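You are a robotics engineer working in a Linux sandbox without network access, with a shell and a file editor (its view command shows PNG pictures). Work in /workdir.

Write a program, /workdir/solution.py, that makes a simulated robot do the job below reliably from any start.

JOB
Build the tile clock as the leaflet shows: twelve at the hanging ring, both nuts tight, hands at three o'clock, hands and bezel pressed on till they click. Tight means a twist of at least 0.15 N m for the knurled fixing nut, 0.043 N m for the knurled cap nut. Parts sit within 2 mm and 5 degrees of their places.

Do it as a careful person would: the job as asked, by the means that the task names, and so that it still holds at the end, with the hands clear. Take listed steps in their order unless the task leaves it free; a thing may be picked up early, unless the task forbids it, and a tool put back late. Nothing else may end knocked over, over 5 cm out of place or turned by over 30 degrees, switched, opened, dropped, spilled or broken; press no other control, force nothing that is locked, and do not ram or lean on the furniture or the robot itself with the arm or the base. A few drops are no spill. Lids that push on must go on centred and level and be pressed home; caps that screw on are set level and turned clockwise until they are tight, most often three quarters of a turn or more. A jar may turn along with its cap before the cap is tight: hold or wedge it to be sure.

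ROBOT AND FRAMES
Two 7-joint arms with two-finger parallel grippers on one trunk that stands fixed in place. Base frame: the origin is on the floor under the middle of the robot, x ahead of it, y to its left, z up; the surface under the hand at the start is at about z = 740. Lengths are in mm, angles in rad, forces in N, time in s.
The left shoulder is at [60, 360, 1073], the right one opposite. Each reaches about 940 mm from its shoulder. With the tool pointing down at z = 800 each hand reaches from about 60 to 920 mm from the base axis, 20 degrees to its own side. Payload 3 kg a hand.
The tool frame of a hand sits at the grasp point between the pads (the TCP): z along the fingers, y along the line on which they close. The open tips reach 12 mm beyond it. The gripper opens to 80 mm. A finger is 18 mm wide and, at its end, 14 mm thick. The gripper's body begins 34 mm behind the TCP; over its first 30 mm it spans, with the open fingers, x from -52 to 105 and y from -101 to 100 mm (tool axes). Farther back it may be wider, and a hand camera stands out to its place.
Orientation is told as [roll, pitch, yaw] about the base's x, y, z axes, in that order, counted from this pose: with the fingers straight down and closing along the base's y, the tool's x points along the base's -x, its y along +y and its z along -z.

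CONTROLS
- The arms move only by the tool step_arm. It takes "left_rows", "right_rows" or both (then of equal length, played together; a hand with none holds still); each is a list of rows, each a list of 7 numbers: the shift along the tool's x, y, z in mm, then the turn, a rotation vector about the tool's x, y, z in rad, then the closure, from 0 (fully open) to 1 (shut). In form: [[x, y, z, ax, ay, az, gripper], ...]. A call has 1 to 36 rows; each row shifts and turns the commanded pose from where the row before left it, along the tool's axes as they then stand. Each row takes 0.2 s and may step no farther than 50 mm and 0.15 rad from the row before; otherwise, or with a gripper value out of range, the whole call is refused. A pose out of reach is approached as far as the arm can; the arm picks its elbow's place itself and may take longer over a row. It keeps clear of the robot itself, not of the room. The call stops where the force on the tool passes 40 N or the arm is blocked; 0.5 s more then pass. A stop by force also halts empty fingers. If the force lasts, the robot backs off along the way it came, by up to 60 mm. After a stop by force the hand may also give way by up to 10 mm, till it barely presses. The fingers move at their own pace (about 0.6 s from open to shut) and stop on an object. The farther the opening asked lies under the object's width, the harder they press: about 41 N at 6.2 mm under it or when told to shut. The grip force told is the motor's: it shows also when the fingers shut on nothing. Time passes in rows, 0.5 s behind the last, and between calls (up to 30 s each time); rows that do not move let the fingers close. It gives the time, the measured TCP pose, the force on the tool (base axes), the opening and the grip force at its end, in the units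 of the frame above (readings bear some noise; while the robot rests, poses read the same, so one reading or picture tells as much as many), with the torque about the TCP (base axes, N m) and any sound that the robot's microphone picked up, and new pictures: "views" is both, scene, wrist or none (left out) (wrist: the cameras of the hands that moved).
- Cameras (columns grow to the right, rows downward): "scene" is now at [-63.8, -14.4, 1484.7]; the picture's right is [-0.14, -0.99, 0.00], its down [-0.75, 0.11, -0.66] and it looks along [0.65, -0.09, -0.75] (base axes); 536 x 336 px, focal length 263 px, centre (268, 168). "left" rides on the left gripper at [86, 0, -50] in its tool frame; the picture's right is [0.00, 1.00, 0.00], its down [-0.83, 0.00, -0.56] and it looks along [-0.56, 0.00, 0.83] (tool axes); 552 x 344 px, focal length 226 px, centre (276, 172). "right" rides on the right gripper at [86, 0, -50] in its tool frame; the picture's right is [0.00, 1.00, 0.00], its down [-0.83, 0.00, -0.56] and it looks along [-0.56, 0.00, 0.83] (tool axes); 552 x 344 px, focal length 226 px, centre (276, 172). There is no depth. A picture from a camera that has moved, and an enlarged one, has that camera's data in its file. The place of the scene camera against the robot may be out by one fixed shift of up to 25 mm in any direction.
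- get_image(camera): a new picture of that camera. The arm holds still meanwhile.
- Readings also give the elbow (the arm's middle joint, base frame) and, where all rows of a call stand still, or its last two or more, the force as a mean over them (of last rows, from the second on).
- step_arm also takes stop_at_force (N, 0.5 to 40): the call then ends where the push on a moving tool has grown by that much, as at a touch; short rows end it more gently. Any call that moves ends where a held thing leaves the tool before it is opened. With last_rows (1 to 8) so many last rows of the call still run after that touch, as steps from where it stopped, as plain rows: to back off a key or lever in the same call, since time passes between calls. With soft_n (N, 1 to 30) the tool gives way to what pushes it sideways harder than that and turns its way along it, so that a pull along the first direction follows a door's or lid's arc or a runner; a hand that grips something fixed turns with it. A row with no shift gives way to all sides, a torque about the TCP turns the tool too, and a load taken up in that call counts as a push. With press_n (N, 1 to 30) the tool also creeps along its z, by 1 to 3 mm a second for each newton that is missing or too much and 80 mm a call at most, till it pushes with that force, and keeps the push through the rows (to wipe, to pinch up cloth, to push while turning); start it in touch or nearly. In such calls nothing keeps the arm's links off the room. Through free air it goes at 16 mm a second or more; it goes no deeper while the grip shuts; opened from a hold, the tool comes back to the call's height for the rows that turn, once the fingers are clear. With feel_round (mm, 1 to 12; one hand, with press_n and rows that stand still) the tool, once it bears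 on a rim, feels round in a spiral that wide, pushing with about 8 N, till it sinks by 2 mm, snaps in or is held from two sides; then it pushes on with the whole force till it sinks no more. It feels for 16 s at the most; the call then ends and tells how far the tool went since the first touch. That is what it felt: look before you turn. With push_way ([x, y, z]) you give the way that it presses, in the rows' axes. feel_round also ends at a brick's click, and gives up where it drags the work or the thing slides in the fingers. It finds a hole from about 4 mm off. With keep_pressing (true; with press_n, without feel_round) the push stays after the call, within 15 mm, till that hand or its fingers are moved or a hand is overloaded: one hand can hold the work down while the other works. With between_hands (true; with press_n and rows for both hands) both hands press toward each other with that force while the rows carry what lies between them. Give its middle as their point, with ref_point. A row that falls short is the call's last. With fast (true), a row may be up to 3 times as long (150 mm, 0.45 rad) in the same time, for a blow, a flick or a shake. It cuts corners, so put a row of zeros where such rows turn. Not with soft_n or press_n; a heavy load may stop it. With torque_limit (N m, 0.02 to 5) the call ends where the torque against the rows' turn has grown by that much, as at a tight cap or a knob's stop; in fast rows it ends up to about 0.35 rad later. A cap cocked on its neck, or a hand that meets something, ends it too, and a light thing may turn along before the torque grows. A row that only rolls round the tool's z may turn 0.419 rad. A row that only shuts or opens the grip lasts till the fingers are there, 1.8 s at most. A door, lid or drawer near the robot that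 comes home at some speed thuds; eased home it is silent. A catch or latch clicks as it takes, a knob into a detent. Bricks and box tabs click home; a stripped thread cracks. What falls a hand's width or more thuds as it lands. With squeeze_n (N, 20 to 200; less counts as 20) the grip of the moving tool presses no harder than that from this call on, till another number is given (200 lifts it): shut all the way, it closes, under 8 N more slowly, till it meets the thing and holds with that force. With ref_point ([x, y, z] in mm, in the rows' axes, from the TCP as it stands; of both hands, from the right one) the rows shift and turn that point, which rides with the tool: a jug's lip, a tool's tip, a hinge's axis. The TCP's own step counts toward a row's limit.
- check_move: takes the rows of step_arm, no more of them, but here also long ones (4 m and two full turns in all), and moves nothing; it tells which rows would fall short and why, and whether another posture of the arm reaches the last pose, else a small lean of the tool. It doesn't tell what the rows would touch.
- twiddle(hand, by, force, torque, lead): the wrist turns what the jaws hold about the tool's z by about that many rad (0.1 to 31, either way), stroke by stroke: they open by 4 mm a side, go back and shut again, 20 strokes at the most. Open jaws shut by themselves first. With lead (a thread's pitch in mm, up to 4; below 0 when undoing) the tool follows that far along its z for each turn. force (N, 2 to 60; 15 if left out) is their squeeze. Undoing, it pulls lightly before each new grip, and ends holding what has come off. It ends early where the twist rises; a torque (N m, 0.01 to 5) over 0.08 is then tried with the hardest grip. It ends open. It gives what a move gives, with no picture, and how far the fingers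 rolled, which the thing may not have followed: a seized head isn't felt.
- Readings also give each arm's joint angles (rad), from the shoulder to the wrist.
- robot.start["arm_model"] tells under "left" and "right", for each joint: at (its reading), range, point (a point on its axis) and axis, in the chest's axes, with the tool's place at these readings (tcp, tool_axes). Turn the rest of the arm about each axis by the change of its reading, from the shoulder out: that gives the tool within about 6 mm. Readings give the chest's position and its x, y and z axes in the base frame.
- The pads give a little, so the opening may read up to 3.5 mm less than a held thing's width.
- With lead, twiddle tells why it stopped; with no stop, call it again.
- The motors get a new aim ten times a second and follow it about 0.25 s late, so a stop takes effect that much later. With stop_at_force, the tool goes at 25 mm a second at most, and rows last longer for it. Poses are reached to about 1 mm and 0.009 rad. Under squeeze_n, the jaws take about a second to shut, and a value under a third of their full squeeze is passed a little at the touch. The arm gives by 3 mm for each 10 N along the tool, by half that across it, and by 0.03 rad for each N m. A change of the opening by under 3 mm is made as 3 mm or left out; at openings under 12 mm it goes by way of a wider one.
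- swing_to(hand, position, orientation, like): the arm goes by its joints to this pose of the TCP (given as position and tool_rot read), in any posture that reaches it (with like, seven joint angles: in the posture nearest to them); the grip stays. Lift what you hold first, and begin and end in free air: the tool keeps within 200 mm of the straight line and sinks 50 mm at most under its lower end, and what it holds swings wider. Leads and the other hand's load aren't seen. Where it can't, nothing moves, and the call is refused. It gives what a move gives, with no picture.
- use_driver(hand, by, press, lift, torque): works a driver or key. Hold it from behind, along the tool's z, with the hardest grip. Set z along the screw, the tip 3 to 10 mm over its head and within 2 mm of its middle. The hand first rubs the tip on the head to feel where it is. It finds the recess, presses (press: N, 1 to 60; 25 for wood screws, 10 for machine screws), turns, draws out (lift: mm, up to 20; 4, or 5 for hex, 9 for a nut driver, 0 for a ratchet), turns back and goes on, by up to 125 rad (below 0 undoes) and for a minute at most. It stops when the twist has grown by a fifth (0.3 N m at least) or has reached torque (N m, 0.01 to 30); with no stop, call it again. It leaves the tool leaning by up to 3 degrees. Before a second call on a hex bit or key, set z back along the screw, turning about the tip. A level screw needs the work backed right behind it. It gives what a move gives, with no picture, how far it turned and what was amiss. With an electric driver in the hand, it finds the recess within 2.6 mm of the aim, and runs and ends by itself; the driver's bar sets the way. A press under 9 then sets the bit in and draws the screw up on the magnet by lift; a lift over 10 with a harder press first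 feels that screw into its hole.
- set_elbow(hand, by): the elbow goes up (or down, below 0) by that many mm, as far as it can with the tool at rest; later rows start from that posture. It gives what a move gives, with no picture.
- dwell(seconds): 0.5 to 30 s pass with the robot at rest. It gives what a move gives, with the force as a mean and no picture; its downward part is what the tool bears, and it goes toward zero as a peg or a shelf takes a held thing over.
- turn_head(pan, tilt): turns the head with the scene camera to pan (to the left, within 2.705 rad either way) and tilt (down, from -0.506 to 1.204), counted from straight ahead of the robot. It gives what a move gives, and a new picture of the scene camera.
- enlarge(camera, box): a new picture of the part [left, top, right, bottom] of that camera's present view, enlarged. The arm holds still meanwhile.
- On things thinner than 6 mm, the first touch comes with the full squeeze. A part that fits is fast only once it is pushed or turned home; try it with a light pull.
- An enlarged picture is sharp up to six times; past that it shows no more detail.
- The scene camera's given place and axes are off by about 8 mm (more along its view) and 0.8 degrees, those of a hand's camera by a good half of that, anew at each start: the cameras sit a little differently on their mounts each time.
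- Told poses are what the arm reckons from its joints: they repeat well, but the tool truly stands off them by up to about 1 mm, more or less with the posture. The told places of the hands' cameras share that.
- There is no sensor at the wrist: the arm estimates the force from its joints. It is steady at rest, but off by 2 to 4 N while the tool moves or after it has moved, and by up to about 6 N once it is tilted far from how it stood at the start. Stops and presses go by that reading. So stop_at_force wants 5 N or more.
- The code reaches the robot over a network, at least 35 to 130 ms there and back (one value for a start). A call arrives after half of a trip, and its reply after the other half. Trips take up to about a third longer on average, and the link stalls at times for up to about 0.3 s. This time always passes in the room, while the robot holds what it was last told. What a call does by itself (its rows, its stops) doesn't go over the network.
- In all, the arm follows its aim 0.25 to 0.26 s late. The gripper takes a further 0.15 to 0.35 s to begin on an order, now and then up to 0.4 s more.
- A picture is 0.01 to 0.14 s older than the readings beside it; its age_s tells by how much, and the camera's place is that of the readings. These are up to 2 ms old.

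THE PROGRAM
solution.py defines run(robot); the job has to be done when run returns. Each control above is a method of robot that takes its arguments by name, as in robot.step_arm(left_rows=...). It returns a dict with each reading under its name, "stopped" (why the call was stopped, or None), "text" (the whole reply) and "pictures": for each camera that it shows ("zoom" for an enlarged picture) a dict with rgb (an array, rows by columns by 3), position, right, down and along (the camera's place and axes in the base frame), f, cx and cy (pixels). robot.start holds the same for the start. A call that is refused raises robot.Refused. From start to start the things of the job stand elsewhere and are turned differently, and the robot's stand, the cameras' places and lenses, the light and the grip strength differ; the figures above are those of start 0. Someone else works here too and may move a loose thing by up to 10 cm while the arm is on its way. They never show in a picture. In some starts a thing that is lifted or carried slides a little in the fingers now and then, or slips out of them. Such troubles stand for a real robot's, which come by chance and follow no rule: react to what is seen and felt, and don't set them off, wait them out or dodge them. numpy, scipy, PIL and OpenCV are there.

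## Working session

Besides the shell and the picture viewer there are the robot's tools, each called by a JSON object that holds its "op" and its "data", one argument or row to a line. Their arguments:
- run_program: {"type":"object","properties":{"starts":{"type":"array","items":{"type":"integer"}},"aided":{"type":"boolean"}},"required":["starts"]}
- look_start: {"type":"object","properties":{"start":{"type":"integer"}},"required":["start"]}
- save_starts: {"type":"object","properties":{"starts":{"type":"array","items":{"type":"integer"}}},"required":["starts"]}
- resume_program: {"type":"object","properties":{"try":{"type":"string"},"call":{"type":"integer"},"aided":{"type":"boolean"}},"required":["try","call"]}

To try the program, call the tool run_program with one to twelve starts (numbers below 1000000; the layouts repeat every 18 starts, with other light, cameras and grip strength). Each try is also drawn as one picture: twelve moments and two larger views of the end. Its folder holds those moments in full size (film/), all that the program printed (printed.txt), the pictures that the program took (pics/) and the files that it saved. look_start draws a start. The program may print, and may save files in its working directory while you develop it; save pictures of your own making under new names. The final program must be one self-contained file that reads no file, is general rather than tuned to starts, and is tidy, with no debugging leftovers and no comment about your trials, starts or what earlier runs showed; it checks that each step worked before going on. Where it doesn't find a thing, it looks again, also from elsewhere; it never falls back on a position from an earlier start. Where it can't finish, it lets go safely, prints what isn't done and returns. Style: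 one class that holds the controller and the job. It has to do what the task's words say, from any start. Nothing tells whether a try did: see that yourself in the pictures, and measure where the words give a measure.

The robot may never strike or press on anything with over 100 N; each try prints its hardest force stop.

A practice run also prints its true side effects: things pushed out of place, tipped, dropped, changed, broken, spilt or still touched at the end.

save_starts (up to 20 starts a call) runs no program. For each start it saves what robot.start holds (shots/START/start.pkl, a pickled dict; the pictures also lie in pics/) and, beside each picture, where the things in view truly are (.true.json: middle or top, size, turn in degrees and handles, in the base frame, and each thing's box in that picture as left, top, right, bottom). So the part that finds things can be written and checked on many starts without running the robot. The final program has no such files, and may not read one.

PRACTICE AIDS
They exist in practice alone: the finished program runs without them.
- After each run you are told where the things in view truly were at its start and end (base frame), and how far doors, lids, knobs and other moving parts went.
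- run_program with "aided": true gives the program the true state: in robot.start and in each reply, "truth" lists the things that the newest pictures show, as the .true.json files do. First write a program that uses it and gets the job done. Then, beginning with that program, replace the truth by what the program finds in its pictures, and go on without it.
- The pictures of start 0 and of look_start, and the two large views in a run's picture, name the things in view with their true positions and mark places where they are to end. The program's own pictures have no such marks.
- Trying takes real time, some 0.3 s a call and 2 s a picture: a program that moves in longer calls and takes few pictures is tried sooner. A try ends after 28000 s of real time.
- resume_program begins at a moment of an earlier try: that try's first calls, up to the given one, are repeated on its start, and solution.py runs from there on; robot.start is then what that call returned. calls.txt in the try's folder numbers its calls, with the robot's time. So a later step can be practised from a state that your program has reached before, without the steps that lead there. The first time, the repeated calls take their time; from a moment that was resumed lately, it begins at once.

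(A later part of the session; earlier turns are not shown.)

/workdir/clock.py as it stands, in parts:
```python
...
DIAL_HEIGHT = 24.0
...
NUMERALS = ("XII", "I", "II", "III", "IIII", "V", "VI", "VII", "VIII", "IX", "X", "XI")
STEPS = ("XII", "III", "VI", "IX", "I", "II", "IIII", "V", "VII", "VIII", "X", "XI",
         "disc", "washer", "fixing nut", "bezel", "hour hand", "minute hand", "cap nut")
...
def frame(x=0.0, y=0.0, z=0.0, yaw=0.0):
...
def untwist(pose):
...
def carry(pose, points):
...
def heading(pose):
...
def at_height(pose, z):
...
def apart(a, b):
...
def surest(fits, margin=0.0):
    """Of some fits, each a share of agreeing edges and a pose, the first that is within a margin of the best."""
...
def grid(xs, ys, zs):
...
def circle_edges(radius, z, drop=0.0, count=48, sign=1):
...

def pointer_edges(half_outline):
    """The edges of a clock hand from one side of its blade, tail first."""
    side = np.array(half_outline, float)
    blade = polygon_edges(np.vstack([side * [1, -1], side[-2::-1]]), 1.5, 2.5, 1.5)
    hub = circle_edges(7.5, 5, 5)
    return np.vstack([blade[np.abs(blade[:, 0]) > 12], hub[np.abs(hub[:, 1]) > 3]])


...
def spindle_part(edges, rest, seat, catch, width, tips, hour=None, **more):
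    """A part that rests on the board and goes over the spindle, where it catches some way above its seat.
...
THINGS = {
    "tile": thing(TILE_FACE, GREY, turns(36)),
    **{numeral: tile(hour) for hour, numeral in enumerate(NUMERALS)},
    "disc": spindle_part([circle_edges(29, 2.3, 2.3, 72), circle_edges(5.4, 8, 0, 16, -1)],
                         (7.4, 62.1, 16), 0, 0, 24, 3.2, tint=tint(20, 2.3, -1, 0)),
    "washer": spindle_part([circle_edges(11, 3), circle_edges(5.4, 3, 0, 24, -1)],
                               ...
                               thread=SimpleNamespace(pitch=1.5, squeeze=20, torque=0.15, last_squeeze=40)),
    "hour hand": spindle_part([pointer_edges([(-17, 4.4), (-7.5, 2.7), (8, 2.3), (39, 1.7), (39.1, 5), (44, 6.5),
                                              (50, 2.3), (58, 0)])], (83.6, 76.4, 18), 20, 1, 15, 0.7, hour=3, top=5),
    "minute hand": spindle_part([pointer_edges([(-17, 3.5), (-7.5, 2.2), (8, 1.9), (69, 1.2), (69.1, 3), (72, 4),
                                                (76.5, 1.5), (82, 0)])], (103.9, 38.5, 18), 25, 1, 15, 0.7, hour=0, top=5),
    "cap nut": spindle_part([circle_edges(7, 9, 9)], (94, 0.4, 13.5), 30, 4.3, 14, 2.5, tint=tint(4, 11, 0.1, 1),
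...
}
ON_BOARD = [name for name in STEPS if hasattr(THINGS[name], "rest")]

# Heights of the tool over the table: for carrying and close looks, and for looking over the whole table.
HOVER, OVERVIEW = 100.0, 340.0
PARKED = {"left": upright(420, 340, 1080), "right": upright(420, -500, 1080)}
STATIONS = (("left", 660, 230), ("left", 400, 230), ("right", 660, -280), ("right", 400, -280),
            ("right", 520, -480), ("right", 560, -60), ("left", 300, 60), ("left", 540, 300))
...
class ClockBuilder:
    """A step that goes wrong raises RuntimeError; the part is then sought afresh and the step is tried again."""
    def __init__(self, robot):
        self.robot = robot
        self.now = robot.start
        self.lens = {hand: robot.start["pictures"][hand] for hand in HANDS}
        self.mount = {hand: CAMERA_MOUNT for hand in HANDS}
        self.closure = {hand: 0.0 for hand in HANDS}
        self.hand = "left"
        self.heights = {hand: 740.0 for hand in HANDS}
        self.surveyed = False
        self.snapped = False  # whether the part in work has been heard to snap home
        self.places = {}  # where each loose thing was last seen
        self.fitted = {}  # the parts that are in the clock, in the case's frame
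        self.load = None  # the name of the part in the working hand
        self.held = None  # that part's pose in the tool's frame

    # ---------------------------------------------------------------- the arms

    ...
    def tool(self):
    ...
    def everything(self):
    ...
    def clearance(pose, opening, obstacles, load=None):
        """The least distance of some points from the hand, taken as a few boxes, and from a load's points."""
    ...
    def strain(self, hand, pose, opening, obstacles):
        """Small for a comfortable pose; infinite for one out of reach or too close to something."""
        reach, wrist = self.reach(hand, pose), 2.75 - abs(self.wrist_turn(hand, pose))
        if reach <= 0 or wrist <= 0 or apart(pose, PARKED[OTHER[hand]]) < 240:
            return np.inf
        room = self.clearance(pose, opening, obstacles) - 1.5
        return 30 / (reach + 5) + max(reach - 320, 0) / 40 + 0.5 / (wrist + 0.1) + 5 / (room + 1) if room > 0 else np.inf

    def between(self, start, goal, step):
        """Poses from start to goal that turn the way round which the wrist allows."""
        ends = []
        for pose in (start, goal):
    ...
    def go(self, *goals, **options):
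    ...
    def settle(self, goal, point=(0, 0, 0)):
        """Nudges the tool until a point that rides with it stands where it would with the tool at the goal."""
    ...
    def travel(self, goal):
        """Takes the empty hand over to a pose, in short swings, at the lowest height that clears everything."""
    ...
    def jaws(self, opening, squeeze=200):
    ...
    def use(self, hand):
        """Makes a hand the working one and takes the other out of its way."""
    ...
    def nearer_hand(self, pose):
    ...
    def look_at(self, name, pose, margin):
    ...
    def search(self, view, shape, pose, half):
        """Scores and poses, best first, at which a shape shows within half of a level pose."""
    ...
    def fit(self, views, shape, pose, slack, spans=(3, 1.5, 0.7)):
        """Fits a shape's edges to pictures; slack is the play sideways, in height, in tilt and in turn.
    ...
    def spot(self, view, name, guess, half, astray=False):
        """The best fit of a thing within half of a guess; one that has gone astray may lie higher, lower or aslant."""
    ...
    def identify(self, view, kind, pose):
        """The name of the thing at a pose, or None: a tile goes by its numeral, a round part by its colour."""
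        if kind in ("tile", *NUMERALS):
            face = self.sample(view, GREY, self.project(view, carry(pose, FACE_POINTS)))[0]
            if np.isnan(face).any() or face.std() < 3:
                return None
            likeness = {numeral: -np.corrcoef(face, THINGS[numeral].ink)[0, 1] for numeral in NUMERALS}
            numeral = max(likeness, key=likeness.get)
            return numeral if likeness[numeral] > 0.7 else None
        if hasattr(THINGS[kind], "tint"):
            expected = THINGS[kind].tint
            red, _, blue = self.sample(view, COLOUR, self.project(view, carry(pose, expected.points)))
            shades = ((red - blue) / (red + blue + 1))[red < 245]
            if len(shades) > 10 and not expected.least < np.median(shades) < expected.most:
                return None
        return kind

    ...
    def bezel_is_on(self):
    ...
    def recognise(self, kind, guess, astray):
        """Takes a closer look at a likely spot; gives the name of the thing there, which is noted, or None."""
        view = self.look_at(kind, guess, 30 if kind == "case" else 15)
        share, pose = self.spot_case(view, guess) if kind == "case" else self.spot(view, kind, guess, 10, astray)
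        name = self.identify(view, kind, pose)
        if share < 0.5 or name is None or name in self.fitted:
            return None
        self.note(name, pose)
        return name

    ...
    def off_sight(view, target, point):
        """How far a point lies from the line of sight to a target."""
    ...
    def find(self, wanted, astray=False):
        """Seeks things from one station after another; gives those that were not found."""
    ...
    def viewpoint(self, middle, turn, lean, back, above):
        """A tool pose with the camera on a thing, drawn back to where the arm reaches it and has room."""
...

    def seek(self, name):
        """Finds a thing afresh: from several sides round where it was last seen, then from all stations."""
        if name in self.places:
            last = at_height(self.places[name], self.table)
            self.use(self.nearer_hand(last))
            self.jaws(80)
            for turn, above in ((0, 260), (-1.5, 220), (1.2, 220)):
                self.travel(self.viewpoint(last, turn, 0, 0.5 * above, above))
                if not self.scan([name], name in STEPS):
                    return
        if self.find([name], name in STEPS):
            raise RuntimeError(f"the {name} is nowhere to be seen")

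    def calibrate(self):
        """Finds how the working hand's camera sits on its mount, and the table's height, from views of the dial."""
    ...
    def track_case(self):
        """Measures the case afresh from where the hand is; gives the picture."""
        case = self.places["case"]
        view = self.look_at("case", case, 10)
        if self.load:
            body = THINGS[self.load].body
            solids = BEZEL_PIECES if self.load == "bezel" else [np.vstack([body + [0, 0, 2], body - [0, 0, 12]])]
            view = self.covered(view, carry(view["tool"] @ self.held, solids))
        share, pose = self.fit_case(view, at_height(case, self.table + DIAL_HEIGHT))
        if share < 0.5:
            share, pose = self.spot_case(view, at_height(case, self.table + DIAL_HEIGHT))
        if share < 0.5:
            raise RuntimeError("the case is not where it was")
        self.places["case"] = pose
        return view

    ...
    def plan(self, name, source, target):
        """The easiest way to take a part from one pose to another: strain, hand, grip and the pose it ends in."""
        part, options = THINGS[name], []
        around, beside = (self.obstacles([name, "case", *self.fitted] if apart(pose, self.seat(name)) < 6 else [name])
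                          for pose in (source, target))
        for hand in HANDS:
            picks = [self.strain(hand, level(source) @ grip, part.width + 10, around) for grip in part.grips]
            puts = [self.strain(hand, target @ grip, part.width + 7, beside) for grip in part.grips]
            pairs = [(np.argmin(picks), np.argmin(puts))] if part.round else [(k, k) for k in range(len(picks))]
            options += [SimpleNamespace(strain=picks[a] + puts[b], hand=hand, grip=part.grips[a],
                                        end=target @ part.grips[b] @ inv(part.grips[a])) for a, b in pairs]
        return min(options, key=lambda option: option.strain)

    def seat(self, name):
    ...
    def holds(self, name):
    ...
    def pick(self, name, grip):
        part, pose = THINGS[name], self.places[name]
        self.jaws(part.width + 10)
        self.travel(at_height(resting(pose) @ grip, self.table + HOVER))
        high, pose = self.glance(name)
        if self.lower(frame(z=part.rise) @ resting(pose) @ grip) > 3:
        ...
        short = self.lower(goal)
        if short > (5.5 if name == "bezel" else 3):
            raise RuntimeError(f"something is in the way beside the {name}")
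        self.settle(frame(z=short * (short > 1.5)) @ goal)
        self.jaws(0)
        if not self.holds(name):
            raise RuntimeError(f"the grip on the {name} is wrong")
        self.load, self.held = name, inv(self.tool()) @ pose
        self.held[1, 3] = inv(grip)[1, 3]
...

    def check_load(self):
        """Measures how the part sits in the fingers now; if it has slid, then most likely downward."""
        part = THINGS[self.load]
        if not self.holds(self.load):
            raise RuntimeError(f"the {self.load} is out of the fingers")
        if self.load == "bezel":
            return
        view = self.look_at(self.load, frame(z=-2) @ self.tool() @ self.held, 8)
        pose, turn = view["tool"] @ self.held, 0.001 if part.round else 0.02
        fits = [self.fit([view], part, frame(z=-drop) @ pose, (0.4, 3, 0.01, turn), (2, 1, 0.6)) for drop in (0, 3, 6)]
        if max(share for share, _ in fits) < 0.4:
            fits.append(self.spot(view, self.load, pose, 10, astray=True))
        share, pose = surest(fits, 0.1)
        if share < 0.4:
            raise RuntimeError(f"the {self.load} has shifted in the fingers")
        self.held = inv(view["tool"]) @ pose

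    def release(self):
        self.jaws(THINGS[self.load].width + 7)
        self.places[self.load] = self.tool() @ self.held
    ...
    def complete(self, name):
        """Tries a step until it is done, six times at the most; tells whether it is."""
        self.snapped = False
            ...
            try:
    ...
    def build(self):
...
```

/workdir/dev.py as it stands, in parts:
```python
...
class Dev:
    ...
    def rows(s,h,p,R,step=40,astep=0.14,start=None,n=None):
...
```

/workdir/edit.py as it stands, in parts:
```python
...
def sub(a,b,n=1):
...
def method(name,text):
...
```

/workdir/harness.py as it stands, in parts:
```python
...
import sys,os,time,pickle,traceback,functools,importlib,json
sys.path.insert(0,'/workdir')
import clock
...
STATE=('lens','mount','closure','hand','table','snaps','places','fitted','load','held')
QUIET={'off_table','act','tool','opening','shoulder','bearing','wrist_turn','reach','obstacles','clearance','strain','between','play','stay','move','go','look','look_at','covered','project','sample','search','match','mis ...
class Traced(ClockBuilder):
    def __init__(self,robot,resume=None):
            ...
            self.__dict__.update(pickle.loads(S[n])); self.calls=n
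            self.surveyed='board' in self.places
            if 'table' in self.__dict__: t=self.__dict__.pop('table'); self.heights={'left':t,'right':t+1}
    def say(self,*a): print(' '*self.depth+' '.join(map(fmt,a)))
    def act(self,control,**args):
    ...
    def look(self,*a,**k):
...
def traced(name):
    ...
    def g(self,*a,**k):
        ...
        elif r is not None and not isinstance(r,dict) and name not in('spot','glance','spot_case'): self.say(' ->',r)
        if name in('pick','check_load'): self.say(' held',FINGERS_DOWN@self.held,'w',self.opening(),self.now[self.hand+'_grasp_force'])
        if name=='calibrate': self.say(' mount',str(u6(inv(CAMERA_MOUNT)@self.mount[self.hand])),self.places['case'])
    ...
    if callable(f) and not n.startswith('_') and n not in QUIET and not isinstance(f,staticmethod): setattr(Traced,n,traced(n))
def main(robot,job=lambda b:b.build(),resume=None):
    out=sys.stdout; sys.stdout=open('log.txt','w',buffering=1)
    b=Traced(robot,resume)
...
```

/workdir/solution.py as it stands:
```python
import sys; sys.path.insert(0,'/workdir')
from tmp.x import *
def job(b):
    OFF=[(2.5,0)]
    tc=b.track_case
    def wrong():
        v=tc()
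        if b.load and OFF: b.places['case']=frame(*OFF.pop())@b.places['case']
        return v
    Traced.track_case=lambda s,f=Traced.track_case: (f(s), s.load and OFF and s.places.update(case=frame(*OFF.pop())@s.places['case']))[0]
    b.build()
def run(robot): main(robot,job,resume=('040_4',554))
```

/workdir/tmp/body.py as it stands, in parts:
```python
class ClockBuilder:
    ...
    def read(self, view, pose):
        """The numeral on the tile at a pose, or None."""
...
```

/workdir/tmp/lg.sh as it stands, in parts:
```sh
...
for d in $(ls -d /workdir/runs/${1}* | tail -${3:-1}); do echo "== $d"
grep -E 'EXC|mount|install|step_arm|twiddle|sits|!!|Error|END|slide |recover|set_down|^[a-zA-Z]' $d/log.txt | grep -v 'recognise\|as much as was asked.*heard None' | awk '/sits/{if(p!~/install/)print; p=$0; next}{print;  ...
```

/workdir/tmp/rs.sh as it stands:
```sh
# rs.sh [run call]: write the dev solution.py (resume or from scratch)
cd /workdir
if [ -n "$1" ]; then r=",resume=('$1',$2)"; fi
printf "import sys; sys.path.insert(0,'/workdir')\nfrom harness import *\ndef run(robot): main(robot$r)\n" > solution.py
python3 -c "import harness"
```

```bash
cd /workdir; cat > tmp/e.py <<'E'
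import sys; sys.path.insert(0,'/workdir')
from edit import *
sub('''def pointer_edges(half_outline):
    """The edges of a clock hand from one side of its blade, tail first."""''','''def pointer_edges(bore, *half_outline):
    """The edges of a clock hand from the radius of its bore and one side of its blade, tail first."""''')
sub('''    return np.vstack([blade[np.abs(blade[:, 0]) > 12], hub[np.abs(hub[:, 1]) > 3]])
''','''    return [blade[np.abs(blade[:, 0]) > 12], hub[np.abs(hub[:, 1]) > 3], circle_edges(bore, 5, 0, 20, -1)]
''')
sub('''spindle_part([pointer_edges([(-17, 4.4), (-7.5, 2.7), (8, 2.3), (39, 1.7), (39.1, 5), (44, 6.5),
                                              (50, 2.3), (58, 0)])], (83.6''','''spindle_part(pointer_edges(2.9, (-16.7, 4.3), (-7.5, 2.6), (8, 2.3), (39.6, 1.7), (39.7, 4.8), (44.7, 6.5),
                                            (50.4, 2.3), (58.4, 0)), (83.6''')
sub('''spindle_part([pointer_edges([(-17, 3.5), (-7.5, 2.2), (8, 1.9), (69, 1.2), (69.1, 3), (72, 4),
                                                (76.5, 1.5), (82, 0)])], (103.9''','''spindle_part(pointer_edges(2, (-16.9, 3.5), (-7.5, 2.2), (8, 1.9), (70.1, 1.2), (70.2, 3), (73.3, 4),
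                                              (77.7, 1.5), (83, 0)), (103.9''')
sub('''ON_BOARD = [name for name in STEPS if hasattr(THINGS[name], "rest")]
''','''ON_BOARD = [name for name in STEPS if hasattr(THINGS[name], "rest")]
POINTERS = ("hour hand", "minute hand")
PEGS = [carry(THINGS[name].rest, circle_edges(7, 0, 0, 8)[:, :3]) for name in ON_BOARD] + [
    carry(THINGS[name].rest, grid((x,), (-9, 0, 9), (0,))) for name, x in zip(POINTERS, (39, 57))]
THINGS["board"].body = np.vstack([THINGS["board"].body, *PEGS])
''')
method('obstacles','''
    def obstacles(self, without=(), above=0.0):
        points = np.vstack([[[0, 0, 3000]]] + [carry(pose, THINGS[name].body)
                                               for name, pose in self.everything().items() if name not in without])
        return points[points[:, 2] > above]
''')
sub('''        around, beside = (self.obstacles([name, "case", *self.fitted] if apart(pose, self.seat(name)) < 6 else [name])
                          for pose in (source, target))
''','''        around, beside = (self.obstacles([name, "case", *self.fitted] if apart(pose, self.seat(name)) < 6 else [name],
                                         above=pose[2, 3] + 2) for pose in (source, target))
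''')
sub('''        room = self.clearance(pose, opening, obstacles) - 1.5
        return 30 / (reach + 5) + max(reach - 320, 0) / 40 + 0.5 / (wrist + 0.1) + 5 / (room + 1) if room > 0 else np.inf
''','''        room = self.clearance(pose, opening, obstacles) - 1.5
        if room <= 0:
            return np.inf
        balked = sum(apart(pose, other) < 8 and abs(np.sin(heading(pose) - heading(other))) < 0.6 for other in self.balked)
        return 30 / (reach + 5) + max(reach - 320, 0) / 40 + 0.5 / (wrist + 0.1) + 5 / (room + 1) + 4 * balked
''')
sub('''        self.held = None  # that part's pose in the tool's frame
''','''        self.held = None  # that part's pose in the tool's frame
        self.balked = []  # tool poses at which the part in work could not be gripped
''')
sub('''        if short > (5.5 if name == "bezel" else 3):
            raise RuntimeError(f"something is in the way beside the {name}")
        self.settle(frame(z=short * (short > 1.5)) @ goal)
        self.jaws(0)
        if not self.holds(name):
            raise RuntimeError(f"the grip on the {name} is wrong")
''','''        if short < (5.5 if name == "bezel" else 3):
            self.settle(frame(z=short * (short > 1.5)) @ goal)
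            self.jaws(0)
        if not self.holds(name):
            self.balked.append(goal)
            raise RuntimeError(f"the fingers do not get hold of the {name}")
''')
sub('''        if share < 0.5:
            raise RuntimeError(f"the {name} is not where it was")
        self.places[name] = pose
''','''        if share < 0.4:
            raise RuntimeError(f"the {name} is not where it was")
        self.places[name] = pose
''')
sub('''        self.snapped = False
        for attempt in range(6):''','''        self.snapped, self.balked = False, []
        for attempt in range(8):''')
sub('six times at the most','eight times at the most')
method('check_load','''
    def check_load(self):
        """Measures how the part sits in the fingers now: it may have slid down, and a clock hand may have turned."""
        part = THINGS[self.load]
        if not self.holds(self.load):
            raise RuntimeError(f"the {self.load} is out of the fingers")
        if self.load == "bezel":
            return
        view = self.look_at(self.load, frame(z=-2) @ self.tool() @ self.held, 8)
        pose, slack = view["tool"] @ self.held, (0.4, 3, 0.01, 0.001 if part.round else 0.03)
        turned = (0, -0.13, 0.13, -0.26, 0.26) if self.load in POINTERS else (0,)
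        fits = [self.fit([view], part, frame(z=-drop) @ pose @ frame(yaw=yaw), slack, (2, 1, 0.6))
                for drop in (0, 3, 6) for yaw in turned]
        if max(share for share, _ in fits) < 0.4:
            fits.append(self.spot(view, self.load, pose, 10, astray=True))
        share, pose = surest(fits, 0.06)
        if share > 0.4:
            self.held = inv(view["tool"]) @ pose
''')
sub('''        if hasattr(THINGS[kind], "tint"):
''','''        if kind in POINTERS:
            return max(POINTERS, key=lambda name: self.fit([view], THINGS[name], pose, (1, 1, 0.01, 0.02), (1.5, 0.7))[0])
        if hasattr(THINGS[kind], "tint"):
''')
sub('a tile goes by its numeral, a round part by its colour.','a tile goes by its numeral, a nut by its colour.')
sub('''        if share < 0.5 or name is None or name in self.fitted:''','''        if share < (0.55 if astray else 0.5) or name is None or name in self.fitted:''')
method('scan','''
    def scan(self, wanted, astray=False, near=None):
        """Seeks things in one picture, a wide one or one enlarged round a place; gives those that are still wanted."""
        view, wanted = self.look() if near is None else self.look(near[None, :3, 3], 160), list(wanted)
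        middle = frame(*(view["tool"] if near is None else near)[:2, 3], self.table)
        half = 1.25 * (view["tool"][2, 3] - self.table) if near is None else 110
        kinds = {name: "tile" if name in NUMERALS else name for name in wanted}
        for kind in dict.fromkeys(kinds.values()):
            shape = THINGS["bezel" if kind == "case" and self.bezel_is_on() else kind]
            if hasattr(shape, "zone"):
                for score, pose in self.search(view, shape, at_height(shape.zone[0], self.table), shape.zone[1])[:1]:
                    if score > 0.75:
                        self.places[kind] = pose
                        wanted.remove(kind)
                continue
            floors = [DIAL_HEIGHT] if kind == "case" else [0, 15, 30, 45] if astray else [0]
            guesses = [(score - (0 if near is None else apart(guess, near) / 600), guess) for floor in floors
                       for score, guess in self.search(view, shape, frame(z=floor) @ middle, half)]
            known = [pose for name, pose in self.everything().items()
                     if kind == "tile" and name in NUMERALS and name not in wanted]
            chances = 4 if astray else 2
            for _, guess in sorted(guesses, key=lambda found: -found[0]):
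                if not chances or kind not in [kinds[name] for name in wanted]:
                    break
                if all(self.off_sight(view, guess[:3, 3], pose[:3, 3]) > 8 for pose in known):
                    name = self.recognise(kind, guess, astray)
                    known.append(guess)
                    chances -= name not in wanted
                    wanted = [other for other in wanted if other != name]
        return wanted
''')
method('seek','''
    def seek(self, name):
        """Finds a thing afresh: from several sides round where it was last seen, then from all stations."""
        if name in self.places:
            last = at_height(self.places[name], self.table)
            self.use(self.nearer_hand(last))
            self.jaws(80)
            for near, (turn, above) in product([last] * (name in STEPS) + [None], ((0, 260), (-1.5, 220), (1.2, 220))):
                self.travel(self.viewpoint(last, turn, 0, 0.5 * above, above))
                if not self.scan([name], name in STEPS, near):
                    return
        if self.find([name], name in STEPS):
            raise RuntimeError(f"the {name} is nowhere to be seen")
''')
E
python3 tmp/e.py; python3 - <<'E'
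import re
s=open('/workdir/harness.py').read()
s=s.replace("            self.surveyed='board' in self.places\n","            self.surveyed='board' in self.places; self.balked=[]\n")
s=s.replace("def main(robot,job=lambda b:b.build(),resume=None):\n","""def inject(plan):
    '''plan: {name: fraction}; lets that part slip once, at that share of its carry to the case'''
    plan=dict(plan); go=ClockBuilder.go
    def faulty(self,*goals,**o):
        if self.load in plan and sys._getframe(1).f_code.co_name=='convey' and len(goals)>4:
            k=max(1,int(plan.pop(self.load)*len(goals))); poses=[self.tool()]
            for g in goals[:k+2]: poses+=self.between(poses[-1],g,25)
            poses=poses[:37]; rows=[[*map(float,untwist(inv(a)@b)),1.0] for a,b in zip(poses,poses[1:])]
            for r in rows[-4:]: r[6]=1-(THINGS[self.load].width+4)/80
            self.act('step_arm',**{self.hand+'_rows':rows}); self.say('INJECT',self.load,self.tool()@self.held); self.jaws(0)
            raise RuntimeError('the held thing left the tool (injected)')
        return go(self,*goals,**o)
    Traced.go=faulty
def main(robot,job=lambda b:b.build(),resume=None):
""")
open('/workdir/harness.py','w').write(s)
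E
sed -i "s/'EXC|mount|/'EXC|INJECT|mount|/" tmp/lg.sh; grep -n 'install disc\|install XI' runs/040_start[3456]/log.txt | cut -c1-90 | grep -v 'XII'
```

```text
runs/040_start3/log.txt:752: #421 t576 r515 L install XI
runs/040_start3/log.txt:793: #449 t610 r546 R install disc
runs/040_start4/log.txt:706: #422 t516 r470 L install XI
runs/040_start4/log.txt:747: #448 t549 r500 R install disc
runs/040_start5/log.txt:631: #336 t406 r370 L install XI
runs/040_start5/log.txt:673: #362 t436 r397 R install disc
runs/040_start6/log.txt:742: #408 t507 r438 L install XI
runs/040_start6/log.txt:783: #429 t530 r460 L install disc
```

```bash
cd /workdir; bash tmp/rs.sh
```

```text
(no output)
```

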